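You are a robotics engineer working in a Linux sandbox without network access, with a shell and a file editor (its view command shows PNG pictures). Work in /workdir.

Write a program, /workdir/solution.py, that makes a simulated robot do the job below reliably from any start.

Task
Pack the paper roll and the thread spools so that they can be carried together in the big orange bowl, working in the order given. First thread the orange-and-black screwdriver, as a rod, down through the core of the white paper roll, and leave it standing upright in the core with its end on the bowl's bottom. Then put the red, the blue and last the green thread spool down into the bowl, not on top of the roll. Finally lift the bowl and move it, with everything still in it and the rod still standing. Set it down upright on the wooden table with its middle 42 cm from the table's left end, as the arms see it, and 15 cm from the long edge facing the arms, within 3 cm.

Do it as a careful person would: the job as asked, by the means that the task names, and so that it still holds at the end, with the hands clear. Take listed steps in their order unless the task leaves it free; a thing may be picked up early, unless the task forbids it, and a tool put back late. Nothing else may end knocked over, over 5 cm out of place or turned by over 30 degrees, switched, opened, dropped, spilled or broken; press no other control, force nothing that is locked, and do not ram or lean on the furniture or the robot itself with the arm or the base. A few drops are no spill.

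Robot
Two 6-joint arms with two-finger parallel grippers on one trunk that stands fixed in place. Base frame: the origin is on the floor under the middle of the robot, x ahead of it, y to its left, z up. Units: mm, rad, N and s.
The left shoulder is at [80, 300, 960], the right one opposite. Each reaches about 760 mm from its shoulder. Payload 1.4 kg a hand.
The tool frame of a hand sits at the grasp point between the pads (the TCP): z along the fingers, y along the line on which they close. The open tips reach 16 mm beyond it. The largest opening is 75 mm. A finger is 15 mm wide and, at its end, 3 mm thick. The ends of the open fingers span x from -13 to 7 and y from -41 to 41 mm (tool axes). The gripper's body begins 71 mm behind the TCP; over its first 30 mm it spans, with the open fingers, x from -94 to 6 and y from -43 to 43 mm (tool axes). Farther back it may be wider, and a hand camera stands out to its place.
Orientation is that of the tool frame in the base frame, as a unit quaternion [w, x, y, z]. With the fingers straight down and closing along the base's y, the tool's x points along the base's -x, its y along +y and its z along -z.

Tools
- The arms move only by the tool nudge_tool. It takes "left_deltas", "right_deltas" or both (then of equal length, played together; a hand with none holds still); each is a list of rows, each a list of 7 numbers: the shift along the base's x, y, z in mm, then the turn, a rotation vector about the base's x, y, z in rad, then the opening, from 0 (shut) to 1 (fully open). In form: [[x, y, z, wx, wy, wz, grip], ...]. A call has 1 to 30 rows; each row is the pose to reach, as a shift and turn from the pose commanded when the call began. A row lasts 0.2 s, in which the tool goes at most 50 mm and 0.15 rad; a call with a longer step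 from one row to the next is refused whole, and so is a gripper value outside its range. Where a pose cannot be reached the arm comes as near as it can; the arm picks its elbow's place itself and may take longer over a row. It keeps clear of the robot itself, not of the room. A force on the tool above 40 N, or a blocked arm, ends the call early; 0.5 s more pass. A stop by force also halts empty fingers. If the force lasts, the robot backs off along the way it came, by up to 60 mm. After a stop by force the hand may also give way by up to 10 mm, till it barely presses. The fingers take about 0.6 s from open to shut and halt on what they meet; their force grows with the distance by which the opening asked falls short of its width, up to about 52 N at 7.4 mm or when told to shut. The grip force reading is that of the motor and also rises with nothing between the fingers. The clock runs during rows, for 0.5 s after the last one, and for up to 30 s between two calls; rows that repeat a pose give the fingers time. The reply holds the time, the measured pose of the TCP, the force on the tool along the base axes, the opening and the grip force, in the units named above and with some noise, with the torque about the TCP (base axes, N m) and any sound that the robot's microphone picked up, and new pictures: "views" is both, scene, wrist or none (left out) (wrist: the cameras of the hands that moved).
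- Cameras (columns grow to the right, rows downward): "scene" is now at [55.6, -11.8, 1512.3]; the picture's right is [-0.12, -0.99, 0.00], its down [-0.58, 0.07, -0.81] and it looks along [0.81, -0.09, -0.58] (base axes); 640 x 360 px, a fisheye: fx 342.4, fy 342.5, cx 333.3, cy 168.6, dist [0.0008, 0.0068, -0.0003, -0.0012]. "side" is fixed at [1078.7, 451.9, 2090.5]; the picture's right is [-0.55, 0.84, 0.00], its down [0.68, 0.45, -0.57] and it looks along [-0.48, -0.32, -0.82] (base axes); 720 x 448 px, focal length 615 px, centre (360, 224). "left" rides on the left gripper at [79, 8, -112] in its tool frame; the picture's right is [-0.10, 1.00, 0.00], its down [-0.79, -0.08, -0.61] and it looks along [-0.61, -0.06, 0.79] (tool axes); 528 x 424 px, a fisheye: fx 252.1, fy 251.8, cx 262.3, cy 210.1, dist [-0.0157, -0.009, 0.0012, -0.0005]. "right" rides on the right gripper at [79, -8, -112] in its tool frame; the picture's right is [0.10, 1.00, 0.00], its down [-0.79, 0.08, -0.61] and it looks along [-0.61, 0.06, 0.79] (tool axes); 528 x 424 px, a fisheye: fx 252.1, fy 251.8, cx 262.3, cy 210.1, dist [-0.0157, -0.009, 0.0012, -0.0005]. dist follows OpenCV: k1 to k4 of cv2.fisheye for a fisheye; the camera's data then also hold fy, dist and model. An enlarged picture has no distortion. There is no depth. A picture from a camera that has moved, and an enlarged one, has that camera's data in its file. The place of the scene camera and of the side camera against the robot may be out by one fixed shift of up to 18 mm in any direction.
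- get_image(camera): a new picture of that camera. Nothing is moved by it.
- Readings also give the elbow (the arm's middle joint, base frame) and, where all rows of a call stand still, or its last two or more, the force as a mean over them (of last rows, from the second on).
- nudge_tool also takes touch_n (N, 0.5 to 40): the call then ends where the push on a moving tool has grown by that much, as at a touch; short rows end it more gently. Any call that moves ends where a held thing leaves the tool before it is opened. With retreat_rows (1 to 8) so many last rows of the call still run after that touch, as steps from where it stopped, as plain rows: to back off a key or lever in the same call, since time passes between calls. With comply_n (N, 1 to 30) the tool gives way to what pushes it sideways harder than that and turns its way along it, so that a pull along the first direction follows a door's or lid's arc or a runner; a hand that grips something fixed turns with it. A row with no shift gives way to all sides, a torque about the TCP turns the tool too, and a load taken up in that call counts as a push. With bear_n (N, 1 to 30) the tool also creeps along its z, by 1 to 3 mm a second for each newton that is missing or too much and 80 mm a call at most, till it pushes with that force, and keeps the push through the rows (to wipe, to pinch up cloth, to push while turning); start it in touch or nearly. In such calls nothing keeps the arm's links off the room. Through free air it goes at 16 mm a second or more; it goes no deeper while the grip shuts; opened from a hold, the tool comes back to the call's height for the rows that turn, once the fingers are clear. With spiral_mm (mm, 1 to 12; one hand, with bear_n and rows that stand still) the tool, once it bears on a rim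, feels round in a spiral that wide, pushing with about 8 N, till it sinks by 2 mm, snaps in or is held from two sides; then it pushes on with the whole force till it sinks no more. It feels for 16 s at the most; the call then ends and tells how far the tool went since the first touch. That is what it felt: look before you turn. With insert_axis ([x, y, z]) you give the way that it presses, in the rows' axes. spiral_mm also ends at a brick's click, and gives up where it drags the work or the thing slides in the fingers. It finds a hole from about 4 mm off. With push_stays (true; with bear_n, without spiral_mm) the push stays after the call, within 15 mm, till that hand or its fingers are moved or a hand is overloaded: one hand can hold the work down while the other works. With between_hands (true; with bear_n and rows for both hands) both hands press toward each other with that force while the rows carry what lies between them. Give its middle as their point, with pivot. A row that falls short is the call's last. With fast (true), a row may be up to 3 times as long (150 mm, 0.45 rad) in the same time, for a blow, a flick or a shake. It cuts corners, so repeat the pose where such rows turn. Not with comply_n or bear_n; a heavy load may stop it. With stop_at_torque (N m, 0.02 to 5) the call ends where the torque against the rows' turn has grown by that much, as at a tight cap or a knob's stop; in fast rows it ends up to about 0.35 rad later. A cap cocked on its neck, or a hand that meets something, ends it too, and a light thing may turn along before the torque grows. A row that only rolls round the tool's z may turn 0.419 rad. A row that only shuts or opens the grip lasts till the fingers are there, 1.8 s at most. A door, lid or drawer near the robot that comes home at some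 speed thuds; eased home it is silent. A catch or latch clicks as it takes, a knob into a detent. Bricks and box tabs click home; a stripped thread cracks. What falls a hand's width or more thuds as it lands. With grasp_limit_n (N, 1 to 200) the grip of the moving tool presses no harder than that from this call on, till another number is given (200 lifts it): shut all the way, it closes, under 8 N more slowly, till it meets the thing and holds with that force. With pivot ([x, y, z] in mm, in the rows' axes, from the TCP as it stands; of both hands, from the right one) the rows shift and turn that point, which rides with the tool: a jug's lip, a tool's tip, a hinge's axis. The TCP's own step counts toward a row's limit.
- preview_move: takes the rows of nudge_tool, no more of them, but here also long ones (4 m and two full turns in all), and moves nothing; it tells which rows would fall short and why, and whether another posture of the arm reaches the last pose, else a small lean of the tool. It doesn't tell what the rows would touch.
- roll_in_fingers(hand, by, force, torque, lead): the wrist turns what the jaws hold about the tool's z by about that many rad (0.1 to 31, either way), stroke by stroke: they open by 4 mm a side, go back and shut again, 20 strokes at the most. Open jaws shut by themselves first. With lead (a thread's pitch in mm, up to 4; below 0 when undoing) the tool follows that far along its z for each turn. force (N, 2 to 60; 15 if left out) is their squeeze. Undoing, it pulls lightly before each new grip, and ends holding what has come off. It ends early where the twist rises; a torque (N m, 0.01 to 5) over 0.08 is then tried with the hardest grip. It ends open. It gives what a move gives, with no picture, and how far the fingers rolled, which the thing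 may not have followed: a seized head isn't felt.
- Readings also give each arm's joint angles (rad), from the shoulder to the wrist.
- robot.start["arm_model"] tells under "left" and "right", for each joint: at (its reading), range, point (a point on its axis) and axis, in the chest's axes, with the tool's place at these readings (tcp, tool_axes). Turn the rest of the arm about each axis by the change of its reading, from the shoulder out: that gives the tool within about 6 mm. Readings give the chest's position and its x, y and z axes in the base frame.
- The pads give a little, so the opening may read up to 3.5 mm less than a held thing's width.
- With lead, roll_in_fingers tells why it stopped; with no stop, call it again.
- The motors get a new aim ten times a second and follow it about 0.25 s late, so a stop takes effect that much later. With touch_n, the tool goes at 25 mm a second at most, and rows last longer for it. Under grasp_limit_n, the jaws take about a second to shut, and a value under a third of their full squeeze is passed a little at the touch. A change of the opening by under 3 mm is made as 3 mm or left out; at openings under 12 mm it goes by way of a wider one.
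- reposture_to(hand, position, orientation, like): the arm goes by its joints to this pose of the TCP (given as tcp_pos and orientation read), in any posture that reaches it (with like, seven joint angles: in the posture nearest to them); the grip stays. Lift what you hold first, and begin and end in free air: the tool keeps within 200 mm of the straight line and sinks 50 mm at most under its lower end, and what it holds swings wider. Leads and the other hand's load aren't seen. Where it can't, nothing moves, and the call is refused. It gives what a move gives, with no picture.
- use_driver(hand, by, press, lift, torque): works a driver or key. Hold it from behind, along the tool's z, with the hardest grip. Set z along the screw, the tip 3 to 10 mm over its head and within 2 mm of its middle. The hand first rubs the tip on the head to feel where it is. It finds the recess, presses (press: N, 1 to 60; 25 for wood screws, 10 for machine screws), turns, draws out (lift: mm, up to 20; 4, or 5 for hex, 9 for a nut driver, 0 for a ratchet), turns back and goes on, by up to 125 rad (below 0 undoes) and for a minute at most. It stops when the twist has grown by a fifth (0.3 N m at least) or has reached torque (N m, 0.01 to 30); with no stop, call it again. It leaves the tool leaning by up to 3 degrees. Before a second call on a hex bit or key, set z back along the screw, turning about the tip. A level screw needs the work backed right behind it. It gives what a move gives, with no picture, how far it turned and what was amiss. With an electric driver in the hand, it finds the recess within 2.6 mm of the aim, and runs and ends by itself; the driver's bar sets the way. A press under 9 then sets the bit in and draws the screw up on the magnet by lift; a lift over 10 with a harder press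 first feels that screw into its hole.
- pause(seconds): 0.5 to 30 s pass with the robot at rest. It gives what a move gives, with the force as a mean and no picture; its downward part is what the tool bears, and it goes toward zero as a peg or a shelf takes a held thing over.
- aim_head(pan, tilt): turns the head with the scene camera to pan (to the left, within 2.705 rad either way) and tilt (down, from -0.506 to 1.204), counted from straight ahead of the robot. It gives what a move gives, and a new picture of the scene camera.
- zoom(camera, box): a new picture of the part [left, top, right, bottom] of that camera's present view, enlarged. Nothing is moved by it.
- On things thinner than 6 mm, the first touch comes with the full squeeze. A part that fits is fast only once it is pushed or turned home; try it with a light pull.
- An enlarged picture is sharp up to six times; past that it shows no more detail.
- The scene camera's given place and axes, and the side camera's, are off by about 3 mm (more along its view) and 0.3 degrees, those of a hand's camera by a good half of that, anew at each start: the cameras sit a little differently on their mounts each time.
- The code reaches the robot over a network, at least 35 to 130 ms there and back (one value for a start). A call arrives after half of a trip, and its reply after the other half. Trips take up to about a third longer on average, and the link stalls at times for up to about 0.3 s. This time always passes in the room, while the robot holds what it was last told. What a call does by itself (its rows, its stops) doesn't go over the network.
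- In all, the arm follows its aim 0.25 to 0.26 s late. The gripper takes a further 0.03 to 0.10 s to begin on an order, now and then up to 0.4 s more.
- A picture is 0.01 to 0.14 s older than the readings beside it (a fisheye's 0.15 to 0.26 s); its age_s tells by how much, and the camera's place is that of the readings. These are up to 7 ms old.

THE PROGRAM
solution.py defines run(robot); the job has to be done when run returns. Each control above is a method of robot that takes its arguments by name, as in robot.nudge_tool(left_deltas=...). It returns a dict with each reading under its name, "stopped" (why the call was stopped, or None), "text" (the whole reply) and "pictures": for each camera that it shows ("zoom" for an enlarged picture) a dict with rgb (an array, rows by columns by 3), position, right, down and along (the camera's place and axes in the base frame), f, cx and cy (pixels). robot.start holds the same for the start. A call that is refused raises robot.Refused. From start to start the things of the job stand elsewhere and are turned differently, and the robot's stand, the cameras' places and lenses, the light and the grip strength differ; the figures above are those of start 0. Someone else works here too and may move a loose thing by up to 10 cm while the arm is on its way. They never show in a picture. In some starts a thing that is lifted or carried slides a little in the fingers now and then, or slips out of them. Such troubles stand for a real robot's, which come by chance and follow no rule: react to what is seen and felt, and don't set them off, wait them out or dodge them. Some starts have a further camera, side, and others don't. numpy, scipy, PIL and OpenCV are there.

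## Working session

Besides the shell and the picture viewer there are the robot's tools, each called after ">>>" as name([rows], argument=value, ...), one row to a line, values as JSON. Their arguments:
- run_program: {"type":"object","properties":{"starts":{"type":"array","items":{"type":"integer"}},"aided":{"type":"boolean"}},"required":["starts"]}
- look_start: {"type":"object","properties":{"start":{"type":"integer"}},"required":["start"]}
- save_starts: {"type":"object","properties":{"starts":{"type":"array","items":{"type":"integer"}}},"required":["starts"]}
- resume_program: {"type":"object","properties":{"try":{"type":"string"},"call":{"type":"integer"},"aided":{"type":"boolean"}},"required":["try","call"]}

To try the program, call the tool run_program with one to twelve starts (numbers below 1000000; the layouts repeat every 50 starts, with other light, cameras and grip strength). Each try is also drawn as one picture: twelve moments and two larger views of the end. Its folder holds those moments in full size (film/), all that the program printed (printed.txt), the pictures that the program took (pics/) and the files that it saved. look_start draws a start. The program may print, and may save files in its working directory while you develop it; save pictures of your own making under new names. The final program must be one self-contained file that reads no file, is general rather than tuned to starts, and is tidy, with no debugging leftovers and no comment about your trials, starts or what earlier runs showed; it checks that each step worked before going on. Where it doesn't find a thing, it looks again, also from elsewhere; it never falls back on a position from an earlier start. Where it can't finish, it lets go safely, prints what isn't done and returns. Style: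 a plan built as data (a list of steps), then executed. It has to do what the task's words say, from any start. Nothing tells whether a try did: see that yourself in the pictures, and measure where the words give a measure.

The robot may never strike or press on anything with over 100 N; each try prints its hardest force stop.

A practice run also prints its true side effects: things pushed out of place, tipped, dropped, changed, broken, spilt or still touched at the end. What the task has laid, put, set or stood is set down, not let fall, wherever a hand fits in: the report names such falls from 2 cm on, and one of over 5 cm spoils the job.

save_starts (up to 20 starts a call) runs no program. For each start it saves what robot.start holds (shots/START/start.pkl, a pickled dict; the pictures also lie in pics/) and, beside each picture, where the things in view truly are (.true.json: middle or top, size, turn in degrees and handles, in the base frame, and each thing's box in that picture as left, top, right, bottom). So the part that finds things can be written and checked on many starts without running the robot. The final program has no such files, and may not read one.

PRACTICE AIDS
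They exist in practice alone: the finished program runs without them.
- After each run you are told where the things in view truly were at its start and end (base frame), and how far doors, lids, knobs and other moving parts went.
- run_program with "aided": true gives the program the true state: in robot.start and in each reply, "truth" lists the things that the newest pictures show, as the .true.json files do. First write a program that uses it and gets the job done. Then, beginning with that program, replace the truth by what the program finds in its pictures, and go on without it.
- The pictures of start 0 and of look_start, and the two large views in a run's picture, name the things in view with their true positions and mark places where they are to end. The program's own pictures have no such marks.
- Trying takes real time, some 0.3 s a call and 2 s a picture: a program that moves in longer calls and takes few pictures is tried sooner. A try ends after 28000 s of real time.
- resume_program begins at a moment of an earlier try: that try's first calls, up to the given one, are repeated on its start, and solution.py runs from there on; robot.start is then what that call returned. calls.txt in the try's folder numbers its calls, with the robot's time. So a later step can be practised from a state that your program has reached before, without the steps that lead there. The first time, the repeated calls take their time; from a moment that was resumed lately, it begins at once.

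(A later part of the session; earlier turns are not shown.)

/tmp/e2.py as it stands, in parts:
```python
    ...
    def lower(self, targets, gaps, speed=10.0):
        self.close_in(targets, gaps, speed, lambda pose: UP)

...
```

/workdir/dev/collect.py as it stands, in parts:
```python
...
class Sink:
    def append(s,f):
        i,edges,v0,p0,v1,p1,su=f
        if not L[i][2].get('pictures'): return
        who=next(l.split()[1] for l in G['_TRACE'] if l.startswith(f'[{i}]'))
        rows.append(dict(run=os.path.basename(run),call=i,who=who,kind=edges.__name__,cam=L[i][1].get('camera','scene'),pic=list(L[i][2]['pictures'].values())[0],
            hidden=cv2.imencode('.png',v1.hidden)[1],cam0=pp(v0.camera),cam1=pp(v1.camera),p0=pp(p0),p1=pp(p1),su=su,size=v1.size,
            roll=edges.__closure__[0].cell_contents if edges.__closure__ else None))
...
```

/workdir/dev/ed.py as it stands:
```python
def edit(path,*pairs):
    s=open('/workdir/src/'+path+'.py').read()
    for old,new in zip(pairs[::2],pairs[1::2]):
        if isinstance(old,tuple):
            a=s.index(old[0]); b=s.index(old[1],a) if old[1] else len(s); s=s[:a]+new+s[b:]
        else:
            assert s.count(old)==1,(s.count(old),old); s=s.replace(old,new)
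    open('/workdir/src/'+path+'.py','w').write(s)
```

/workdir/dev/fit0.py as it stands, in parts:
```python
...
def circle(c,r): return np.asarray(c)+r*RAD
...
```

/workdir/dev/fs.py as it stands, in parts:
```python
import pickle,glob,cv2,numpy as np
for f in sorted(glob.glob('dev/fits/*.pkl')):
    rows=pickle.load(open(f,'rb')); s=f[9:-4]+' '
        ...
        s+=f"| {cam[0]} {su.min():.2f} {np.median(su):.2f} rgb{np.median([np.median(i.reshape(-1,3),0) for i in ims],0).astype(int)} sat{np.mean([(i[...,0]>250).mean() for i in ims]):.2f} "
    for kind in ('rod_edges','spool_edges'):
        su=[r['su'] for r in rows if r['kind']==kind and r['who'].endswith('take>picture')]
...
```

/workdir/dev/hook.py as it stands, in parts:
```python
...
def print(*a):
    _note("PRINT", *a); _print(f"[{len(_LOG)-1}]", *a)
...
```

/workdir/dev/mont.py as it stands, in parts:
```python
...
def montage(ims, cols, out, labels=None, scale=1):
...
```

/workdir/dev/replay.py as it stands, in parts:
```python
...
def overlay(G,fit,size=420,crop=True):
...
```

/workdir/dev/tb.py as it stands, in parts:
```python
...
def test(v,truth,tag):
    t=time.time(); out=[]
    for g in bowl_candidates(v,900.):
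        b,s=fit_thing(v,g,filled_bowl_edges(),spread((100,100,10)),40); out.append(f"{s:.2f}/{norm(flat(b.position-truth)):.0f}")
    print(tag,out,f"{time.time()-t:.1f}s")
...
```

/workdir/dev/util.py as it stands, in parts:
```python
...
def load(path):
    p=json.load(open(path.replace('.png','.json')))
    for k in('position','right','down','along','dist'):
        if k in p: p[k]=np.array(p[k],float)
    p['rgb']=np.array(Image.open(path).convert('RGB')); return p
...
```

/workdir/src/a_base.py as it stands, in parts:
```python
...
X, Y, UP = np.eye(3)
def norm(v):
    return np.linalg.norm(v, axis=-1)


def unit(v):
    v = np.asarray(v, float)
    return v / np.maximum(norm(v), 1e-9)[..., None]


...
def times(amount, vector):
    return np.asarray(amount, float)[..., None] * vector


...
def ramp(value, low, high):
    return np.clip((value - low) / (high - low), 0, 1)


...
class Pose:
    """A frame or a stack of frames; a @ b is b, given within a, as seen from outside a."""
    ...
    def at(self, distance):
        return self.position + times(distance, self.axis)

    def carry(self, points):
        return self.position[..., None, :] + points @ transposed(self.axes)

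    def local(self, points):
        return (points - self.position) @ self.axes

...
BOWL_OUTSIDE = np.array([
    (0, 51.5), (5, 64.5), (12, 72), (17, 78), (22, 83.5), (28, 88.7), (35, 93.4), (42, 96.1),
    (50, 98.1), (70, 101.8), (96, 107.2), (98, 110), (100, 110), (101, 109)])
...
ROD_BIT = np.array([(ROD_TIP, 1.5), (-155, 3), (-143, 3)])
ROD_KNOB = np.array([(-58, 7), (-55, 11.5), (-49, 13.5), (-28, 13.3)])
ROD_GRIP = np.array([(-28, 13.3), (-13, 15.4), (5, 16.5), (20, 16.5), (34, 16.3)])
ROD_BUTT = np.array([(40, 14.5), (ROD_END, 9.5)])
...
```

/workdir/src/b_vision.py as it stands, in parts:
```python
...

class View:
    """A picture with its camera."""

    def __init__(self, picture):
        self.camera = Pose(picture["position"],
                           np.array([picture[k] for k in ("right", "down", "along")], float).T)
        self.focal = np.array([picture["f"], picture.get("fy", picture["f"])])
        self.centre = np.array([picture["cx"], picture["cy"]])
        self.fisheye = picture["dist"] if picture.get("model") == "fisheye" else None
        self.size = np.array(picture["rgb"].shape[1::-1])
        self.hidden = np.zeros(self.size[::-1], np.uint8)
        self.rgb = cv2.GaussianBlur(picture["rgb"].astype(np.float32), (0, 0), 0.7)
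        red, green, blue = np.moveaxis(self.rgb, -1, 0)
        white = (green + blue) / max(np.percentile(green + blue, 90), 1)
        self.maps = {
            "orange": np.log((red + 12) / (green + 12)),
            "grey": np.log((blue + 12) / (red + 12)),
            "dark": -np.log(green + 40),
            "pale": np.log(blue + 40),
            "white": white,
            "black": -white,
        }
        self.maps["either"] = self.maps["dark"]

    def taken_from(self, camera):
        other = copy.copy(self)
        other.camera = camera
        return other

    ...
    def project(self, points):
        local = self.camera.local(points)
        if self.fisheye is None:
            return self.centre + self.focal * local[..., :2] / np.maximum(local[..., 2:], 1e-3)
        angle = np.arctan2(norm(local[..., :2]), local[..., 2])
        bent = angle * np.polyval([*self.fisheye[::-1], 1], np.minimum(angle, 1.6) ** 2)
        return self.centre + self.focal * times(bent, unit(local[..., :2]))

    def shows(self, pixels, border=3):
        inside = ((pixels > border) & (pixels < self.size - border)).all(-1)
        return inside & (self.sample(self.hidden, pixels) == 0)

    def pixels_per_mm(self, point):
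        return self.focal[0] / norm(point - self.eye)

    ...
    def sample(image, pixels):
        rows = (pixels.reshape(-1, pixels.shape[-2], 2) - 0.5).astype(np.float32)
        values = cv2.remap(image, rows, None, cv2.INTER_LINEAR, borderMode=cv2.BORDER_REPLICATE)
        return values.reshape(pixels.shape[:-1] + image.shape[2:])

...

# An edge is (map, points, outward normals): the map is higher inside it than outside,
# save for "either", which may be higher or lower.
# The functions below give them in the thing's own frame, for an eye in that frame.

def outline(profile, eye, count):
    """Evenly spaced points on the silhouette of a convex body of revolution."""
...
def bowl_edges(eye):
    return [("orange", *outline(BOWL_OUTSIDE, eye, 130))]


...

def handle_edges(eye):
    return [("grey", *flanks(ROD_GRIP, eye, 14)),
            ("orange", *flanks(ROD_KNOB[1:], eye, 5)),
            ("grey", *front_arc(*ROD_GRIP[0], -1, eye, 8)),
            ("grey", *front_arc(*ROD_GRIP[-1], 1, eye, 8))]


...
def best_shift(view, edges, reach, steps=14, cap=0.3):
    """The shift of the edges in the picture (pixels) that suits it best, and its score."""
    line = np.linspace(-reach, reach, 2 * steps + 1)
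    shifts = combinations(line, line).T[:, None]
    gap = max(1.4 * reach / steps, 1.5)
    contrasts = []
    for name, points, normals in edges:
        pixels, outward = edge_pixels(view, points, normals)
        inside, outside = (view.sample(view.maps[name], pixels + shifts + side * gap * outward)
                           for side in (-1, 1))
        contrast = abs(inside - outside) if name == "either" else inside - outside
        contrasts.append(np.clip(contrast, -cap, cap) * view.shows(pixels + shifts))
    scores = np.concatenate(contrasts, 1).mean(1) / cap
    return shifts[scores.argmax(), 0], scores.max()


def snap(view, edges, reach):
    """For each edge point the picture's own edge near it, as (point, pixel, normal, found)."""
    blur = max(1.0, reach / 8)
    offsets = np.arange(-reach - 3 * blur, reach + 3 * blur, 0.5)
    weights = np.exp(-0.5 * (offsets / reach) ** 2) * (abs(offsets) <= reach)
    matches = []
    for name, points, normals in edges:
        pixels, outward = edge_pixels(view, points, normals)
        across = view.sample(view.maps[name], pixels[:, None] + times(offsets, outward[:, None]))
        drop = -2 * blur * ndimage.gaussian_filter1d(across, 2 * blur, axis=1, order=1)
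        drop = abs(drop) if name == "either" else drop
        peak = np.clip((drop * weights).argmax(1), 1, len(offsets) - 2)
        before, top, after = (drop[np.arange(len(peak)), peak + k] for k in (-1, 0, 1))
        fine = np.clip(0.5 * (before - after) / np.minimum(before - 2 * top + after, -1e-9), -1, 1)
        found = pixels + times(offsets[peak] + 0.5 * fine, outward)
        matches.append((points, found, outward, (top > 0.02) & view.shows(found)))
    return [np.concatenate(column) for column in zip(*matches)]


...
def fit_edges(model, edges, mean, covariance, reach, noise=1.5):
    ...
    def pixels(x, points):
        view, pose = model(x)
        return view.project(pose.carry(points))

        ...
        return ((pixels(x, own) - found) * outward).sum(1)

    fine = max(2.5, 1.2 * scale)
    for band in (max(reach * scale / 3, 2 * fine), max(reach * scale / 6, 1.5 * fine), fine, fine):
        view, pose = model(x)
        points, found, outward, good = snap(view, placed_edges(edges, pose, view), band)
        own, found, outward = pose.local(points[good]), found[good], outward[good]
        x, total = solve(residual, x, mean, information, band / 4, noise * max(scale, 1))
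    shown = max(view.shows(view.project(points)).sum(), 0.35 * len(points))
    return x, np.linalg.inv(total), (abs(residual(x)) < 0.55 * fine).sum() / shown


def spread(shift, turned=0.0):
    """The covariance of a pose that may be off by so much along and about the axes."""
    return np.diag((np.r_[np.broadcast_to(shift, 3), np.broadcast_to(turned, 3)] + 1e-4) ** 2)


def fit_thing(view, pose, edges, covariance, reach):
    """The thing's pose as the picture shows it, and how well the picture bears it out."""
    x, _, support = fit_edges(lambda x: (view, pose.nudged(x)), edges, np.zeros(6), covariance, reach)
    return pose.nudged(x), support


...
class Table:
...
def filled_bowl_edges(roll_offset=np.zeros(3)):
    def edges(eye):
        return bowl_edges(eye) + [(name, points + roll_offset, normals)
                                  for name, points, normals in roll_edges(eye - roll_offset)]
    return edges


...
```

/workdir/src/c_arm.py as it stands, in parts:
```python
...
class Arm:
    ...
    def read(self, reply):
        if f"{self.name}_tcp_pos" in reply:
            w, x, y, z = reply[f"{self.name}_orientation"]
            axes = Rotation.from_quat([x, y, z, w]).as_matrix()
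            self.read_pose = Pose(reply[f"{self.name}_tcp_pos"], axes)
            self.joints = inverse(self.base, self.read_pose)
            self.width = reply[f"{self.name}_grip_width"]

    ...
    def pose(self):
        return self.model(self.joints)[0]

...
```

>>> save_starts(starts=[70,71,72,73,74,75,76,77,78,79,80,81,82,83,84,85,86,87,88,89])

```text
shots/70: start.pkl, pics/000_scene.true.json, pics/000_right.true.json, pics/000_left.true.json, pics/000_side.true.json
shots/71: start.pkl, pics/000_scene.true.json, pics/000_right.true.json, pics/000_left.true.json, pics/000_side.true.json
shots/72: start.pkl, pics/000_scene.true.json, pics/000_right.true.json, pics/000_left.true.json, pics/000_side.true.json
shots/73: start.pkl, pics/000_scene.true.json, pics/000_right.true.json, pics/000_left.true.json, pics/000_side.true.json
shots/74: start.pkl, pics/000_scene.true.json, pics/000_right.true.json, pics/000_left.true.json, pics/000_side.true.json
shots/75: start.pkl, pics/000_scene.true.json, pics/000_right.true.json, pics/000_left.true.json, pics/000_side.true.json
shots/76: start.pkl, pics/000_scene.true.json, pics/000_right.true.json, pics/000_left.true.json, pics/000_side.true.json
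shots/77: start.pkl, pics/000_scene.true.json, pics/000_right.true.json, pics/000_left.true.json, pics/000_side.true.json
shots/78: start.pkl, pics/000_scene.true.json, pics/000_right.true.json, pics/000_left.true.json, pics/000_side.true.json
shots/79: start.pkl, pics/000_scene.true.json, pics/000_right.true.json, pics/000_left.true.json, pics/000_side.true.json
shots/80: start.pkl, pics/000_scene.true.json, pics/000_right.true.json, pics/000_left.true.json, pics/000_side.true.json
shots/81: start.pkl, pics/000_scene.true.json, pics/000_right.true.json, pics/000_left.true.json, pics/000_side.true.json
shots/82: start.pkl, pics/000_scene.true.json, pics/000_right.true.json, pics/000_left.true.json, pics/000_side.true.json
shots/83: start.pkl, pics/000_scene.true.json, pics/000_right.true.json, pics/000_left.true.json, pics/000_side.true.json
shots/84: start.pkl, pics/000_scene.true.json, pics/000_right.true.json, pics/000_left.true.json, pics/000_side.true.json
shots/85: start.pkl, pics/000_scene.true.json, pics/000_right.true.json, pics/000_left.true.json, pics/000_side.true.json
shots/86: start.pkl, pics/000_scene.true.json, pics/000_right.true.json, pics/000_left.true.json, pics/000_side.true.json
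shots/87: start.pkl, pics/000_scene.true.json, pics/000_right.true.json, pics/000_left.true.json, pics/000_side.true.json
shots/88: start.pkl, pics/000_scene.true.json, pics/000_right.true.json, pics/000_left.true.json, pics/000_side.true.json
shots/89: start.pkl, pics/000_scene.true.json, pics/000_right.true.json, pics/000_left.true.json, pics/000_side.true.json
```

```bash
cd /workdir; cat > dev/ex.py <<'E'
import pickle,glob,cv2,numpy as np,sys
sys.path.insert(0,'dev'); from mont import montage
S=sorted(int(d.split('/')[1]) for d in glob.glob('shots/*'))
D={}
for s in S:
    st=pickle.load(open(f'shots/{s}/start.pkl','rb'))
    for k in ('scene','left','right'):
        im=st['pictures'][k]['rgb']; g=im[...,1].astype(np.float32)
        D[k,s]=(np.median(im.reshape(-1,3),0),(im[...,0]>250).mean(),np.median(abs(g-cv2.medianBlur(im[...,1],3))),im)
for k in ('scene','left','right'):
    print(k,' '.join(f'{s}:{int(D[k,s][0][1])}' for s in sorted(S,key=lambda s:D[k,s][0][1])))
    print('  r/b',' '.join(f'{s}:{D[k,s][0][0]/D[k,s][0][2]:.2f}' for s in (lambda l:l[:4]+l[-4:])(sorted(S,key=lambda s:D[k,s][0][0]/D[k,s][0][2]))))
o=sorted(S,key=lambda s:D['scene',s][0][1]); pick=o[:3]+o[-3:]
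montage([D['scene',s][3] for s in pick],3,'dev/m.png',[str(s) for s in pick],0.7)
E
timeout 200 python3 dev/ex.py
```

```text
scene 14:58 54:61 83:66 36:67 86:67 60:70 88:72 33:74 8:76 27:76 37:76 11:78 87:78 31:79 51:79 89:79 58:81 67:81 3:82 39:82 56:82 17:83 26:83 29:83 22:85 66:85 9:86 21:86 2:87 12:87 23:87 10:88 52:88 57:88 62:88 16:89 69:89 19:90 84:90 55:91 65:93 24:94 32:94 76:94 1:95 13:95 25:95 68:96 75:96 80:96 71:97 20:98 30:98 63:98 64:98 81:98 4:99 18:99 59:100 77:100 74:101 15:103 38:105 73:105 34:106 61:107 0:108 7:108 72:110 85:110 70:111 50:112 6:115 53:115 82:115 79:116 28:118 35:118 78:123 5:143
  r/b 56:0.93 58:0.94 66:0.94 37:0.96 70:1.56 14:1.58 19:1.61 82:1.79
left 60:62 13:65 25:68 12:69 27:69 80:69 86:69 33:70 88:70 32:71 84:71 3:72 23:72 1:73 19:73 8:75 83:75 7:76 54:76 73:76 9:77 62:77 16:79 24:79 59:81 68:82 89:82 78:83 22:84 36:84 72:84 18:85 56:85 0:86 26:86 53:86 81:86 17:87 50:87 51:87 70:87 10:88 39:89 79:89 4:90 6:90 30:90 34:90 52:90 67:90 77:90 31:92 58:92 87:92 63:93 2:95 11:95 71:95 85:95 14:96 74:96 20:97 76:97 15:98 35:98 38:98 61:98 64:98 82:98 21:99 29:99 55:99 57:101 37:102 66:104 75:104 69:109 5:119 65:132 28:168
  r/b 67:0.73 56:0.82 61:0.84 36:0.90 50:1.38 85:1.38 33:1.42 1:1.42
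right 25:50 6:52 32:59 8:60 60:61 83:61 36:62 88:62 86:63 84:64 3:67 9:67 80:68 1:69 54:69 78:70 23:72 89:72 7:73 27:73 26:74 12:75 2:76 14:76 33:76 38:77 51:77 53:77 72:77 59:79 0:80 87:80 4:81 13:81 76:81 56:82 62:82 18:83 64:83 15:84 85:84 50:85 79:85 16:86 17:86 21:86 24:87 68:87 69:87 82:87 22:88 55:88 65:88 67:88 74:88 11:89 19:89 35:89 37:89 71:89 73:89 75:89 52:90 58:90 30:91 77:91 81:91 10:92 20:92 70:92 31:93 39:94 63:94 57:96 34:97 61:102 66:102 29:104 28:111 5:115
  r/b 88:0.85 57:0.86 2:0.87 5:0.88 6:1.27 33:1.28 1:1.30 14:1.32
```

View /workdir/dev/m.png

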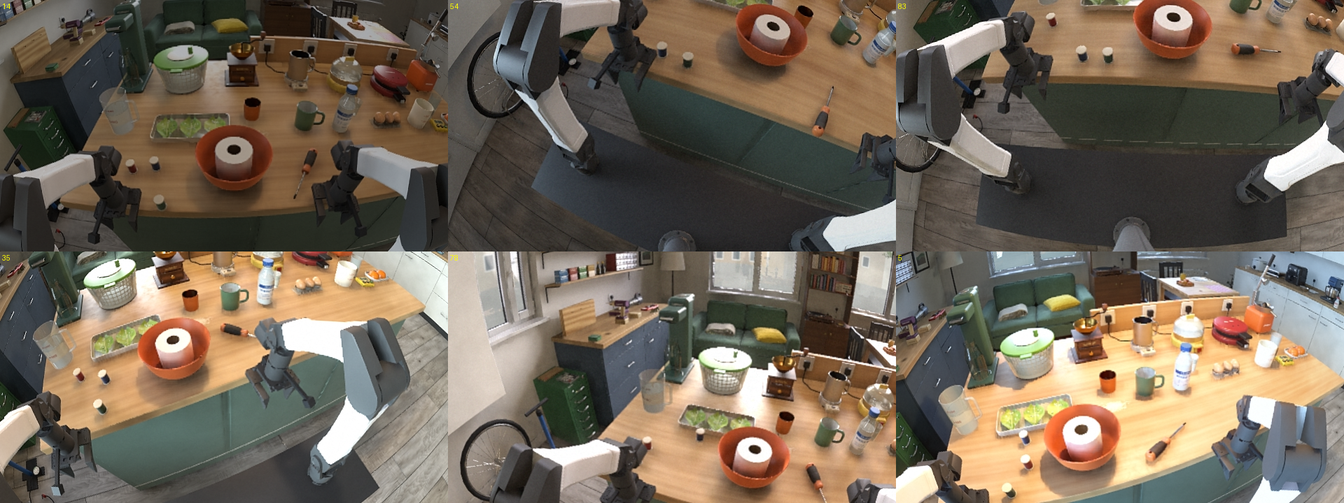

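```bash
cd /workdir; cat dev/tb.py; cat dev/mont.py
```

```text
import sys,pickle,cv2,numpy as np,glob,json,time
sys.path.insert(0,'dev'); from replay import unpack; from mont import montage
G={}
exec(open('src/a_base.py').read()+open('src/b_vision.py').read(),G)
globals().update(G)
def test(v,truth,tag):
    t=time.time(); out=[]
    for g in bowl_candidates(v,900.):
        b,s=fit_thing(v,g,filled_bowl_edges(),spread((100,100,10)),40); out.append(f"{s:.2f}/{norm(flat(b.position-truth)):.0f}")
    print(tag,out,f"{time.time()-t:.1f}s")
L=pickle.load(open('runs/010_start4/log.pkl','rb'))
for c in (5,6,8): test(View(unpack(L[c][2])['pictures']['scene']),np.array([577,-50,900.]),c)
for s in range(40):
    st=pickle.load(open(f'shots/{s}/start.pkl','rb'))
    T=json.load(open(f'shots/{s}/pics/000_scene.true.json'))['things']
    b=[t for t in T if t['name']=='plastic bowl']
    if b: test(View(st['pictures']['scene']),np.array(b[0]['centre']),f's{s}')
import sys, pickle, numpy as np
from PIL import Image, ImageDraw
def montage(ims, cols, out, labels=None, scale=1):
    ims=[Image.fromarray(i) if isinstance(i,np.ndarray) else i for i in ims]
    w=max(i.width for i in ims); h=max(i.height for i in ims)
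    rows=(len(ims)+cols-1)//cols
    M=Image.new('RGB',(w*cols,h*rows))
    for k,i in enumerate(ims):
        M.paste(i,((k%cols)*w,(k//cols)*h))
        if labels: ImageDraw.Draw(M).text(((k%cols)*w+3,(k//cols)*h+3),str(labels[k]),fill=(255,255,0))
    if scale!=1: M=M.resize((int(M.width*scale),int(M.height*scale)),Image.LANCZOS)
    M.save(out)
if __name__=='__main__':
    cam=sys.argv[1]; ss=[int(a) for a in sys.argv[2:]]
    montage([pickle.load(open(f'shots/{s}/start.pkl','rb'))['pictures'][cam]['rgb'] for s in ss],3,'dev/m.png',ss)
```

```bash
cd /workdir; cp -r src src_v14; python3 - <<'E'
import sys; sys.path.insert(0,'dev')
from ed import edit
edit('b_vision',
('''        red, green, blue = np.moveaxis(self.rgb, -1, 0)
        white =''','''    def taken_from'''),
'''
    def map(self, name):
        """The picture's channels in which an edge of that kind may show."""
        if name not in self.maps:
            channels = EDGE_KINDS[name](*np.moveaxis(self.rgb, -1, 0))
            self.maps[name] = np.stack(np.broadcast_arrays(*channels, 0), -1).astype(np.float32)
        return self.maps[name]

''',
'''        self.hidden = np.zeros(self.size[::-1], np.uint8)
''','''        self.hidden = np.zeros(self.size[::-1], np.uint8)
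        self.maps = {}
''',
'''class View:
''','''def ratio(first, second):
    return np.log((first + 12) / (second + 12))


def light(channel):
    return np.log(channel + 40)


def whiteness(green, blue):
    return (green + blue) / max(np.percentile(green + blue, 90), 1)


# For each kind of edge the channels, of which one at least is higher inside it than outside.
EDGE_KINDS = {
    "bowl": lambda r, g, b: [ratio(r, g)],
    "orange": lambda r, g, b: [ratio(r, g)],
    "grey": lambda r, g, b: [ratio(b, r)],
    "dark": lambda r, g, b: [-light(g)],
    "pale": lambda r, g, b: [light(b)],
    "either": lambda r, g, b: [light(g), -light(g)],
    "white": lambda r, g, b: [whiteness(g, b)],
    "black": lambda r, g, b: [-whiteness(g, b)],
}


class View:
''',
'''            self.maps[name] = np.stack(np.broadcast_arrays(*channels, 0), -1).astype(np.float32)''',
'''            self.maps[name] = np.stack(channels, -1).astype(np.float32)''',
'''view.sample(view.maps[name], pixels + shifts + side''','''view.sample(view.map(name), pixels + shifts + side''',
'''        contrast = abs(inside - outside) if name == "either" else inside - outside
        contrasts.append(np.clip(contrast, -cap, cap) * view.shows(pixels + shifts))''',
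'''        contrasts.append(np.clip((inside - outside).max(-1), -cap, cap) * view.shows(pixels + shifts))''',
'''view.sample(view.maps[name], pixels[:, None]''','''view.sample(view.map(name), pixels[:, None]''',
'''        drop = -2 * blur * ndimage.gaussian_filter1d(across, 2 * blur, axis=1, order=1)
        drop = abs(drop) if name == "either" else drop
''','''        drop = (-2 * blur * ndimage.gaussian_filter1d(across, 2 * blur, axis=1, order=1)).max(-1)
''',
'''# An edge is (map, points, outward normals): the map is higher inside it than outside,
# save for "either", which may be higher or lower.
''','''# An edge is (kind, points, outward normals).
''',
'''    return [("orange", *outline(BOWL_OUTSIDE, eye, 130))]''','''    return [("bowl", *outline(BOWL_OUTSIDE, eye, 130))]''')
E
cat > dev/bench.py <<'E'
import sys,pickle,cv2,numpy as np,glob,types,random
sys.path.insert(0,'/workdir/dev'); from mont import montage
M=types.ModuleType('sol'); sys.modules['sol']=M; G=M.__dict__
exec(open('src/a_base.py').read()+open('src/b_vision.py').read(),G); globals().update({k:v for k,v in G.items() if not k.startswith('__')})
def rows(test,per=3,seed=0):
    out=[]; rnd=random.Random(seed)
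    for f in sorted(glob.glob('dev/fits/*.pkl')):
        R=[r for r in pickle.load(open(f,'rb')) if test(r)]; rnd.shuffle(R); out+=R[:per]
    return out
def view(r,gain=1.,cam='cam1'):
    im=cv2.imdecode(r['pic']['rgb'],1)
    if gain!=1: im=np.clip(im*gain+np.random.default_rng(0).normal(0,1.5,im.shape),0,255).astype(np.uint8)
    v=View({**r['pic'],'rgb':im}); v.camera=Pose(*r[cam]); v.hidden=cv2.imdecode(r['hidden'],0); return v
def edges_of(r): return filled_bowl_edges(r['roll']) if r['kind']=='edges' else G[r['kind']]
def trial(r,v,off,reach,rng,cov=None):
    p=Pose(*r['p1']); d=rng.normal(size=3); ray=unit(p.position-v.eye); d=unit(d-0.7*ray*(d@ray))*off
    q,su=fit_thing(v,p+d,edges_of(r),spread(max(reach,5)/1.5,0.02) if cov is None else cov,reach)
    return norm(q.position-p.position),su
def report(tag,res,tol):
    e,su=np.array(res).T; ok=e<tol
    return f"{tag}: ok{ok.mean():.2f} e{np.median(e):.1f} su{np.percentile(su[ok],[2,10,50]).round(2) if ok.any() else ''} bad{su[~ok].max() if (~ok).any() else 0:.2f}"
E
cat > dev/b1.py <<'E'
exec(open('dev/bench.py').read())
R=rows(lambda r:r['kind']=='edges' and r['cam']!='scene' and r['su']>0.5 and '28' not in r['run'],2)
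R28=rows(lambda r:r['kind']=='edges' and r['cam']!='scene' and '28' in r['run'] and r['call']!=20 and r['su']>0.3,12)
V={'rg':lambda r,g,b:[ratio(r,g)],
 'rg|rb':lambda r,g,b:[ratio(r,g),0.6*ratio(r,b)],
 'rg|gb':lambda r,g,b:[ratio(r,g),ratio(g,b)],
 'rg+rb':lambda r,g,b:[0.6*ratio(r,g)+0.4*ratio(r,b)],
 'rg|rb|pm':lambda r,g,b:[ratio(r,g),0.6*ratio(r,b),0.3*light(g),-0.3*light(g)],
 'rg|gb|rb':lambda r,g,b:[ratio(r,g),0.7*ratio(g,b),0.6*ratio(r,b)],
}
for name in list(V)[int(sys.argv[1])::2]:
    G['EDGE_KINDS']['bowl']=V[name]; print('==',name)
    for tag,RR,gain in(('x1',R,1),('x.5',R,.5),('x1.9',R,1.9),('28',R28*2,1)):
        rng=np.random.default_rng(1); a=[];b=[]
        for r in RR:
            v=view(r,gain); a.append(trial(r,v,28,45,rng)); b.append(trial(r,v,70,14,rng)[1])
        print('  ',report(tag,a,4),'false',np.percentile(b,[50,100]).round(2),flush=True)
E
export OMP_NUM_THREADS=1 OPENBLAS_NUM_THREADS=1; (timeout 500 python3 dev/b1.py 0 > /tmp/o0 2>&1 & timeout 500 python3 dev/b1.py 1 > /tmp/o1 2>&1; wait); cat /tmp/o0 /tmp/o1
```

```text
== rg
   x1: ok0.93 e0.6 su[0.61 0.74 0.86] bad0.51 false [0.13 0.5 ]
   x.5: ok0.93 e0.6 su[0.63 0.74 0.85] bad0.45 false [0.15 0.51]
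   x1.9: ok0.55 e2.5 su[0.46 0.49 0.68] bad0.75 false [0.16 0.43]
   28: ok0.81 e0.3 su[0.4  0.42 0.5 ] bad0.38 false [0.16 0.39]
== rg|gb
   x1: ok0.91 e0.6 su[0.61 0.75 0.86] bad0.66 false [0.15 0.54]
   x.5: ok0.91 e0.6 su[0.64 0.74 0.86] bad0.63 false [0.17 0.52]
   x1.9: ok0.73 e1.7 su[0.47 0.57 0.68] bad0.76 false [0.19 0.35]
   28: ok1.00 e0.8 su[0.46 0.48 0.56] bad0.00 false [0.16 0.45]
== rg|rb|pm
   x1: ok0.91 e0.6 su[0.62 0.75 0.89] bad0.76 false [0.17 0.55]
   x.5: ok0.93 e0.7 su[0.69 0.79 0.87] bad0.70 false [0.18 0.52]
   x1.9: ok0.73 e1.6 su[0.53 0.54 0.69] bad0.74 false [0.21 0.44]
   28: ok1.00 e2.0 su[0.55 0.56 0.62] bad0.00 false [0.16 0.38]
== rg|rb
   x1: ok0.89 e0.6 su[0.61 0.71 0.86] bad0.85 false [0.15 0.52]
   x.5: ok0.93 e0.6 su[0.62 0.75 0.85] bad0.43 false [0.16 0.53]
   x1.9: ok0.70 e2.0 su[0.46 0.52 0.66] bad0.73 false [0.18 0.41]
   28: ok1.00 e0.9 su[0.39 0.41 0.5 ] bad0.00 false [0.16 0.44]
== rg+rb
   x1: ok0.91 e0.7 su[0.6  0.72 0.85] bad0.85 false [0.15 0.52]
   x.5: ok0.93 e0.6 su[0.61 0.75 0.84] bad0.40 false [0.15 0.52]
   x1.9: ok0.64 e2.3 su[0.46 0.51 0.65] bad0.75 false [0.18 0.44]
   28: ok0.81 e1.0 su[0.41 0.42 0.5 ] bad0.51 false [0.15 0.43]
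== rg|gb|rb
   x1: ok0.89 e0.6 su[0.61 0.71 0.86] bad0.85 false [0.15 0.52]
   x.5: ok0.93 e0.6 su[0.63 0.75 0.85] bad0.43 false [0.17 0.54]
   x1.9: ok0.73 e1.9 su[0.44 0.51 0.66] bad0.73 false [0.17 0.41]
   28: ok1.00 e0.6 su[0.44 0.46 0.53] bad0.00 false [0.16 0.45]
```

```bash
cd /workdir; python3 - <<'E'
import sys; sys.path.insert(0,'dev')
from ed import edit
edit('b_vision',
'''    "bowl": lambda r, g, b: [ratio(r, g)],
    "orange": lambda r, g, b: [ratio(r, g)],
''','''    "orange": lambda r, g, b: [ratio(r, g), ratio(g, b) * ramp(r, 215, 250)],
''',
'''    return [("bowl", *outline(BOWL_OUTSIDE, eye, 130))]''','''    return [("orange", *outline(BOWL_OUTSIDE, eye, 130))]''',
'''    shown = max(view.shows(view.project(points)).sum(), 0.35 * len(points))
''','''    shown = max(view.resolves(view.project(points)).sum(), 0.4 * len(points), good.sum())
''',
'''    def pixels_per_mm(self, point):''','''    def resolves(self, pixels):
        """Which pixels show, and not in the midst of glare."""
        darkest = cv2.erode(self.rgb[..., 1], np.ones((5, 5)))
        return self.shows(pixels) & (self.sample(darkest, pixels) < 242)

    def pixels_per_mm(self, point):''')
E
cat > dev/b1.py <<'E'
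exec(open('dev/bench.py').read())
R=rows(lambda r:r['kind']=='edges' and r['cam']!='scene' and r['su']>0.5 and '28' not in r['run'],2)
R28=rows(lambda r:r['kind']=='edges' and r['cam']!='scene' and '28' in r['run'] and r['call']!=20 and r['su']>0.3,12)
V={'ramp':G['EDGE_KINDS']['orange'],
 'rg|gb':lambda r,g,b:[ratio(r,g),ratio(g,b)],
 'mix':lambda r,g,b:[ratio(r,g)+ratio(g,b)*np.mean(r>245)**.5],
 'mix|':lambda r,g,b:[ratio(r,g),ratio(g,b)*min(1,5*np.mean(r>245))],
}
for name in list(V)[int(sys.argv[1])::2]:
    G['EDGE_KINDS']['orange']=V[name]; print('==',name)
    for tag,RR,gain in(('x1',R,1),('x1.9',R,1.9),('28',R28*2,1)):
        rng=np.random.default_rng(1); a=[];b=[]
        for r in RR:
            v=view(r,gain); a.append(trial(r,v,28,45,rng)); b.append(trial(r,v,70,14,rng)[1])
        print('  ',report(tag,a,5),'false',np.percentile(b,[50,100]).round(2),flush=True)
E
export OMP_NUM_THREADS=1 OPENBLAS_NUM_THREADS=1; (timeout 500 python3 dev/b1.py 0 > /tmp/o0 2>&1 & timeout 500 python3 dev/b1.py 1 > /tmp/o1 2>&1; wait); cat /tmp/o0 /tmp/o1
```

```text
== ramp
   x1: ok0.95 e0.6 su[0.63 0.76 0.86] bad0.81 false [0.14 0.5 ]
   x1.9: ok0.61 e3.1 su[0.68 0.71 0.8 ] bad0.85 false [0.25 0.47]
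   28: ok1.00 e2.7 su[0.63 0.68 0.8 ] bad0.00 false [0.25 0.52]
== mix
   x1: ok0.95 e0.6 su[0.59 0.74 0.86] bad0.42 false [0.13 0.52]
   x1.9: ok0.64 e1.7 su[0.61 0.67 0.76] bad0.81 false [0.24 0.56]
   28: ok0.88 e2.5 su[0.55 0.56 0.59] bad0.27 false [0.21 0.45]
== rg|gb
   x1: ok0.91 e0.6 su[0.63 0.76 0.86] bad0.66 false [0.15 0.54]
   x1.9: ok0.73 e1.7 su[0.63 0.67 0.79] bad0.85 false [0.25 0.43]
   28: ok1.00 e0.8 su[0.57 0.58 0.66] bad0.00 false [0.25 0.47]
== mix|
   x1: ok0.98 e0.6 su[0.6  0.72 0.86] bad0.29 false [0.13 0.5 ]
   x1.9: ok0.73 e1.7 su[0.63 0.67 0.79] bad0.85 false [0.25 0.43]
   28: ok1.00 e0.8 su[0.57 0.58 0.66] bad0.00 false [0.25 0.47]
```

```bash
cd /workdir; python3 - <<'E'
import sys; sys.path.insert(0,'dev')
from ed import edit
edit('b_vision','''[ratio(r, g), ratio(g, b) * ramp(r, 215, 250)]''','''[ratio(r, g), ratio(g, b) * ramp(np.mean(r > 245), 0, 0.2)]''')
E
cat >> dev/bench.py <<'E'
import replay as RP
def ov(r,v,p,q,su,size=310): return RP.overlay(G,(0,edges_of(r),v,p,v,q,su),size)
def trial2(r,v,off,reach,rng,cov=None):
    p=Pose(*r['p1']); d=rng.normal(size=3); ray=unit(p.position-v.eye); d=unit(d-0.7*ray*(d@ray))*off
    q,su=fit_thing(v,p+d,edges_of(r),spread(max(reach,5)/1.5,0.02) if cov is None else cov,reach)
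    return norm(q.position-p.position),su,p,q
E
cat > dev/b2.py <<'E'
exec(open('dev/bench.py').read())
R=rows(lambda r:r['kind']=='edges' and r['cam']!='scene' and r['su']>0.5 and '28' not in r['run'],2)
rng=np.random.default_rng(1); ims=[];lab=[]
for r in R:
    v=view(r,1.9); e,su,p,q=trial2(r,v,28,45,rng)
    if e>5 and len(ims)<8: ims.append(ov(r,v,p,q,su)); lab.append(f"{r['run'][4:]} {r['call']} e{e:.0f} {su:.2f}")
montage(ims,4,'dev/m.png',lab)
E
timeout 300 python3 dev/b2.py
```

```text
(no output)
```

View /workdir/dev/m.png

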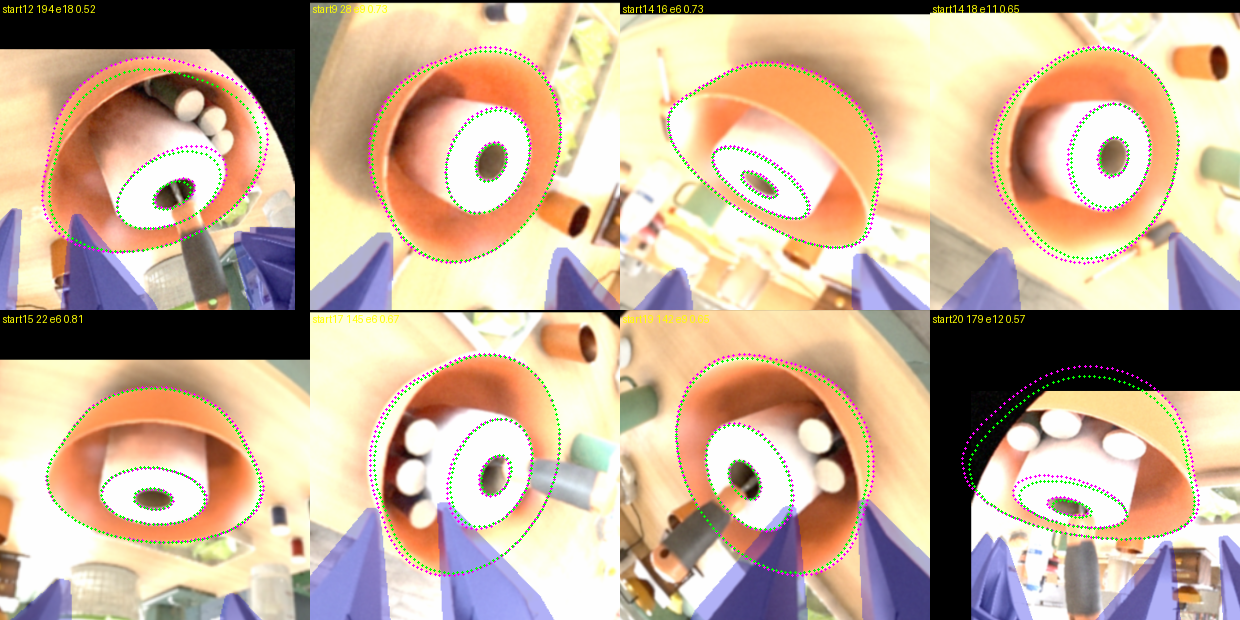

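```bash
cd /workdir; cat > dev/b3.py <<'E'
exec(open('dev/bench.py').read())
def tk(r): return r['who'].split('>')[-1]=='take' or '>take>' in r['who'] or r['who'].endswith('>take')
R=rows(lambda r:r['kind']=='rod_edges' and tk(r),4)
print(len(R))
old=G['handle_edges']
def new(eye):
    pts,nrm=outline(np.r_[ROD_GRIP[1:],ROD_BUTT],eye,44); butt=pts[:,2]>ROD_GRIP[-1,0]+1
    return old(eye)+[('orange',pts[butt],nrm[butt])]
def new2(eye):
    pts,nrm=outline(np.r_[ROD_GRIP,ROD_BUTT],eye,48); butt=pts[:,2]>ROD_GRIP[-1,0]+1
    e=old(eye)[1:]
    side=~butt&(pts[:,2]>ROD_GRIP[0,0]+1)
    return [('grey',pts[side],nrm[side]),('orange',pts[butt],nrm[butt])]+e
for name,f in (('old',old),('new',new),('new2',new2)):
    G['handle_edges']=f; ims=[];lab=[]
    for gain in (1,1.9):
      for off,reach in ((7,14),(3,6)):
        rng=np.random.default_rng(1); a=[];b=[]
        for r in R:
            if r['su']<0.35: r['cam1'],r['p1']=r['cam0'],r['p0']
            v=view(r,gain); e,su,p,q=trial2(r,v,off,reach,rng,spread((5,5,3),(0,0,.06))); a.append((e,su)); b.append(trial(r,v,35,reach,rng)[1])
            if gain==1 and reach==6: ims.append((su,ov(r,v,p,q,su),f"{r['run'][4:]} {r['call']} e{e:.0f} {su:.2f}"))
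        print(name,report(f'x{gain} {reach}',a,4),'false',np.percentile(b,[50,90,100]).round(2),flush=True)
ims.sort(key=lambda t:t[0]); ims=ims[:6]+ims[-2:]
montage([i[1] for i in ims],4,'dev/m.png',[i[2] for i in ims])
E
timeout 500 python3 dev/b3.py
```

```text
80
old x1 14: ok0.71 e2.7 su[0.46 0.55 0.67] bad0.85 false [0.19 0.43 0.61]
old x1 6: ok0.93 e1.9 su[0.01 0.44 0.66] bad0.66 false [0.09 0.22 0.41]
old x1.9 14: ok0.75 e2.6 su[0.46 0.51 0.64] bad0.85 false [0.26 0.44 0.6 ]
old x1.9 6: ok0.93 e2.1 su[0.04 0.45 0.62] bad0.62 false [0.15 0.35 0.48]Traceback (most recent call last):
  File "/workdir/dev/b3.py", line 21, in <module>
    v=view(r,gain); e,su,p,q=trial2(r,v,off,reach,rng,spread((5,5,3),(0,0,.06))); a.append((e,su)); b.append(trial(r,v,35,reach,rng)[1])
                                                                                                             ~~~~~^^^^^^^^^^^^^^^^^^
  File "<string>", line 17, in trial
  File "<string>", line 494, in fit_thing
  File "<string>", line 470, in fit_edges
  File "<string>", line 418, in best_shift
  File "<string>", line 418, in <genexpr>
  File "<string>", line 311, in sample
ValueError: cannot reshape array of size 0 into shape (0,2)
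```

View /workdir/dev/m.png

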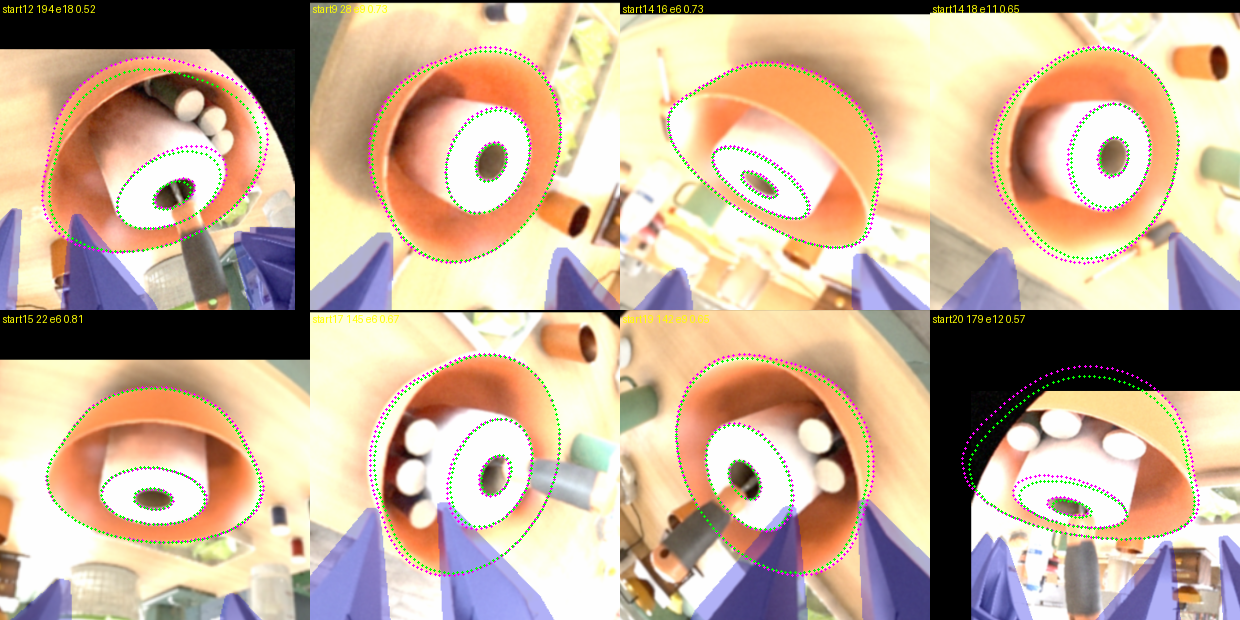

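```bash
cd /workdir; python3 - <<'E'
import sys; sys.path.insert(0,'dev')
from ed import edit
edit('b_vision','''            for name, points, normals in edges(pose.local(view.eye))]''','''            for name, points, normals in edges(pose.local(view.eye)) if len(points)]''')
E
sed -i 's/e,su,p,q=trial2(r,v,off,reach,rng,spread((5,5,3),(0,0,.06))); a.append((e,su))/e,su,p,q=trial2(r,v,off,reach,rng,spread((5,5,3),(0,0,.06))); a.append((abs((q.position-p.position)@unit(np.cross(p.axis,UP)))*2,su))/' dev/b3.py; timeout 550 python3 dev/b3.py
```

```text
80
old x1 14: ok0.94 e0.4 su[0.42 0.53 0.66] bad0.49 false [0.19 0.43 0.61]
old x1 6: ok0.99 e0.2 su[0.01 0.44 0.65] bad0.29 false [0.09 0.22 0.41]
old x1.9 14: ok0.93 e0.4 su[0.41 0.5  0.63] bad0.49 false [0.26 0.44 0.6 ]
old x1.9 6: ok1.00 e0.3 su[0.05 0.46 0.61] bad0.00 false [0.15 0.35 0.48]
new x1 14: ok0.94 e0.3 su[0.37 0.46 0.59] bad0.49 false [0.16 0.4  0.52]
new x1 6: ok0.99 e0.2 su[0.01 0.48 0.61] bad0.27 false [0.08 0.19 0.37]
new x1.9 14: ok0.94 e0.3 su[0.39 0.48 0.59] bad0.52 false [0.24 0.42 0.54]
new x1.9 6: ok1.00 e0.3 su[0.06 0.44 0.59] bad0.00 false [0.15 0.3  0.41]
new2 x1 14: ok0.94 e0.4 su[0.35 0.45 0.61] bad0.49 false [0.17 0.39 0.53]
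new2 x1 6: ok0.97 e0.3 su[0.01 0.46 0.6 ] bad0.37 false [0.08 0.2  0.39]
new2 x1.9 14: ok0.93 e0.4 su[0.36 0.47 0.58] bad0.51 false [0.24 0.44 0.55]
new2 x1.9 6: ok0.96 e0.3 su[0.2  0.45 0.6 ] bad0.46 false [0.15 0.29 0.44]
```

View /workdir/dev/m.png

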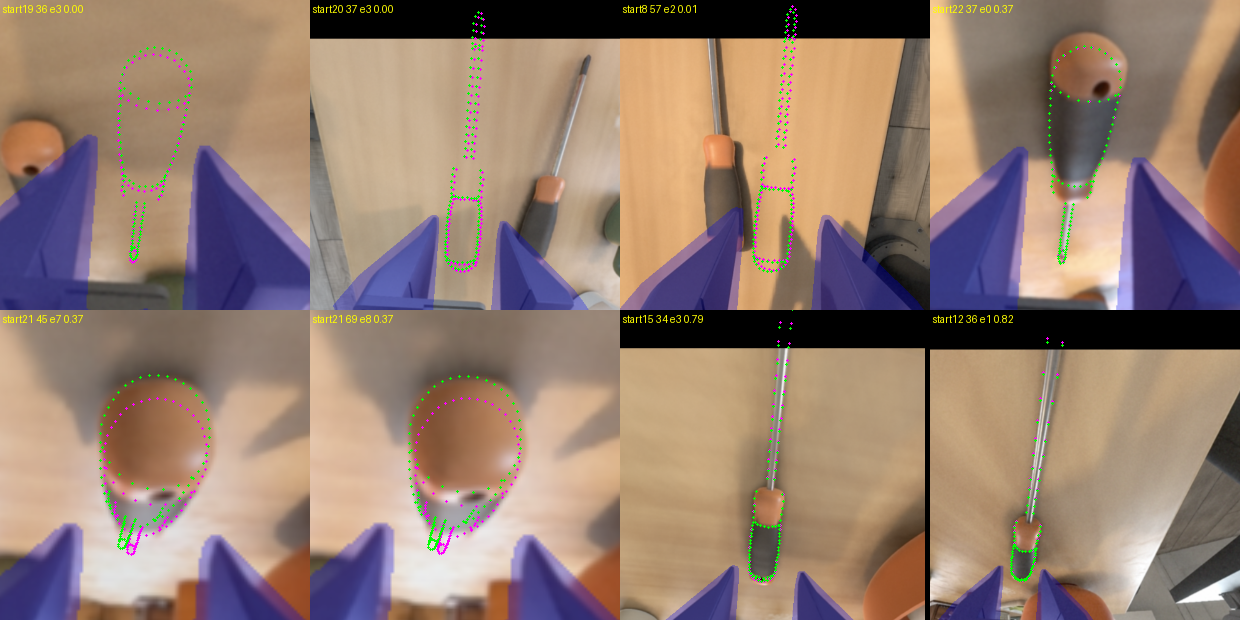

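```bash
cd /workdir; python3 - <<'E'
import json
T=json.load(open('shots/0/pics/000_scene.true.json'))['things']
print([t for t in T if 'screwdriver' in t['name']])
E
cat > dev/b4.py <<'E'
exec(open('dev/bench.py').read())
R=rows(lambda r:r['kind']=='rod_edges' and r['su']>0.55,40)
def sc(r):
    p=Pose(*r['p1']); e=p.local(Pose(*r['cam1']).position)-30*UP
    return abs(unit(e)[2])+ 1.2/(r['pic']['f']/norm(e))+norm(e)/2000
R.sort(key=sc); ims=[];lab=[];seen=set()
for r in R:
    if r['run'] in seen: continue
    seen.add(r['run'])
    v=view(r); p=Pose(*r['p1']); e=p.local(v.eye); side=unit(np.cross(UP,e))
    z,w=np.meshgrid(np.arange(-70,70,.25),np.arange(-25,25,.25))
    im=v.sample(v.rgb,v.project(p.carry((times(z,UP)+times(w,side)).reshape(-1,3)).reshape(*z.shape,3)))
    im=(255*(np.clip(im,0,255)/255)**.7).astype(np.uint8)
    for zz,rr in np.r_[ROD_KNOB,ROD_GRIP,ROD_BUTT]:
        for s in(1,-1): cv2.circle(im,(int((zz+70)*4),int((s*rr+25)*4)),2,(0,255,0),-1)
    ims.append(im); lab.append(f"{r['run'][4:]} {r['call']} {r['cam']} {unit(e-30*UP)[2]:.2f}")
    if len(ims)==6: break
montage(ims,2,'dev/m.png',lab)
E
timeout 300 python3 dev/b4.py
```

```text
[{'name': 'cross screwdriver', 'centre': [519.0, -206.0, 915.0], 'size': [204.0, 34.0, 31.0], 'yaw': 174.0, 'tilt': 0, 'foot_top_z': [900.0, 931.0], 'handles': [[575.0, -212.0, 915.0]], 'box': [381, 222, 404, 299]}]
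```

View /workdir/dev/m.png

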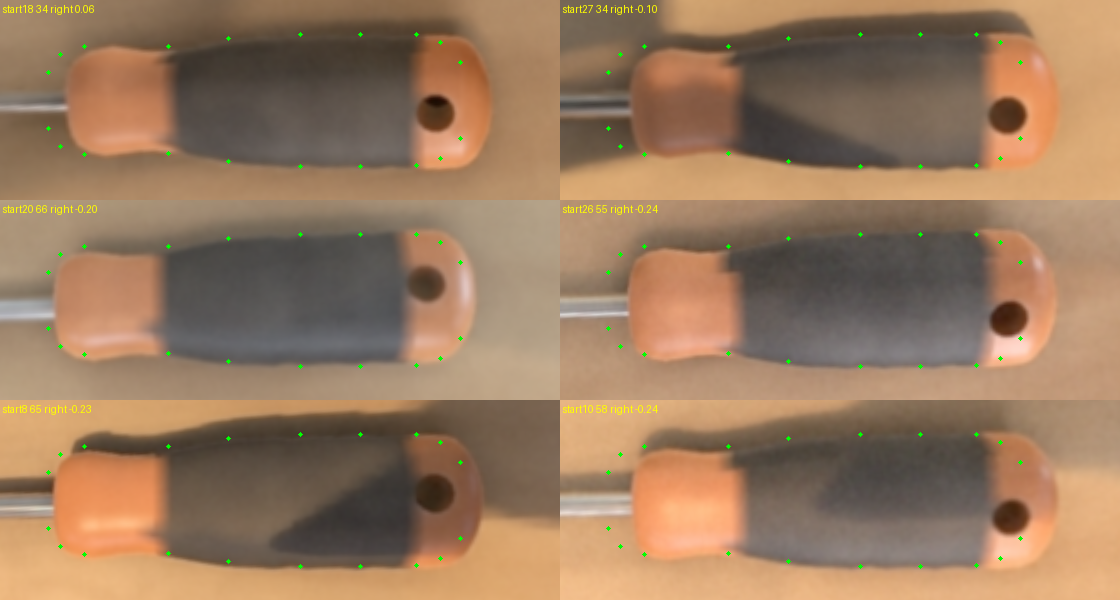

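```bash
cd /workdir; cat > dev/b4.py <<'E'
exec(open('dev/bench.py').read())
R=rows(lambda r:r['kind']=='rod_edges' and r['su']>0.5,60)
def sc(r):
    p=Pose(*r['p1']); e=p.local(Pose(*r['cam1']).position)+50*UP
    return abs(unit(e)[2])+ 1.0/(r['pic']['f']/norm(e))
R.sort(key=sc); ims=[];lab=[];seen=set()
for r in R:
    v=view(r); p=Pose(*r['p1'])
    if r['run'] in seen or not v.shows(v.project(p.at(np.array([-165.,50])))).all(): continue
    seen.add(r['run'])
    e=p.local(v.eye); side=unit(np.cross(UP,e))
    z,w=np.meshgrid(np.arange(-180,70,.25),np.arange(-19,19,.25))
    im=v.sample(v.rgb,v.project(p.carry((times(z,UP)+times(w,side)).reshape(-1,3)).reshape(*z.shape,3)))
    im=(255*(np.clip(im,0,255)/255)**.7).astype(np.uint8)
    for zz,rr in np.r_[ROD_BIT,ROD_KNOB,ROD_GRIP,ROD_BUTT]:
        for s in(1,-1): cv2.circle(im,(int((zz+180)*4),int((s*rr+19)*4)),2,(0,255,0),-1)
    ims.append(im); lab.append(f"{r['run'][4:]} {r['call']} {r['cam']} {unit(e+50*UP)[2]:.2f} {r['who'][-30:]}")
    if len(ims)==6: break
montage(ims,1,'dev/m.png',lab)
E
timeout 300 python3 dev/b4.py
```

```text
(no output)
```

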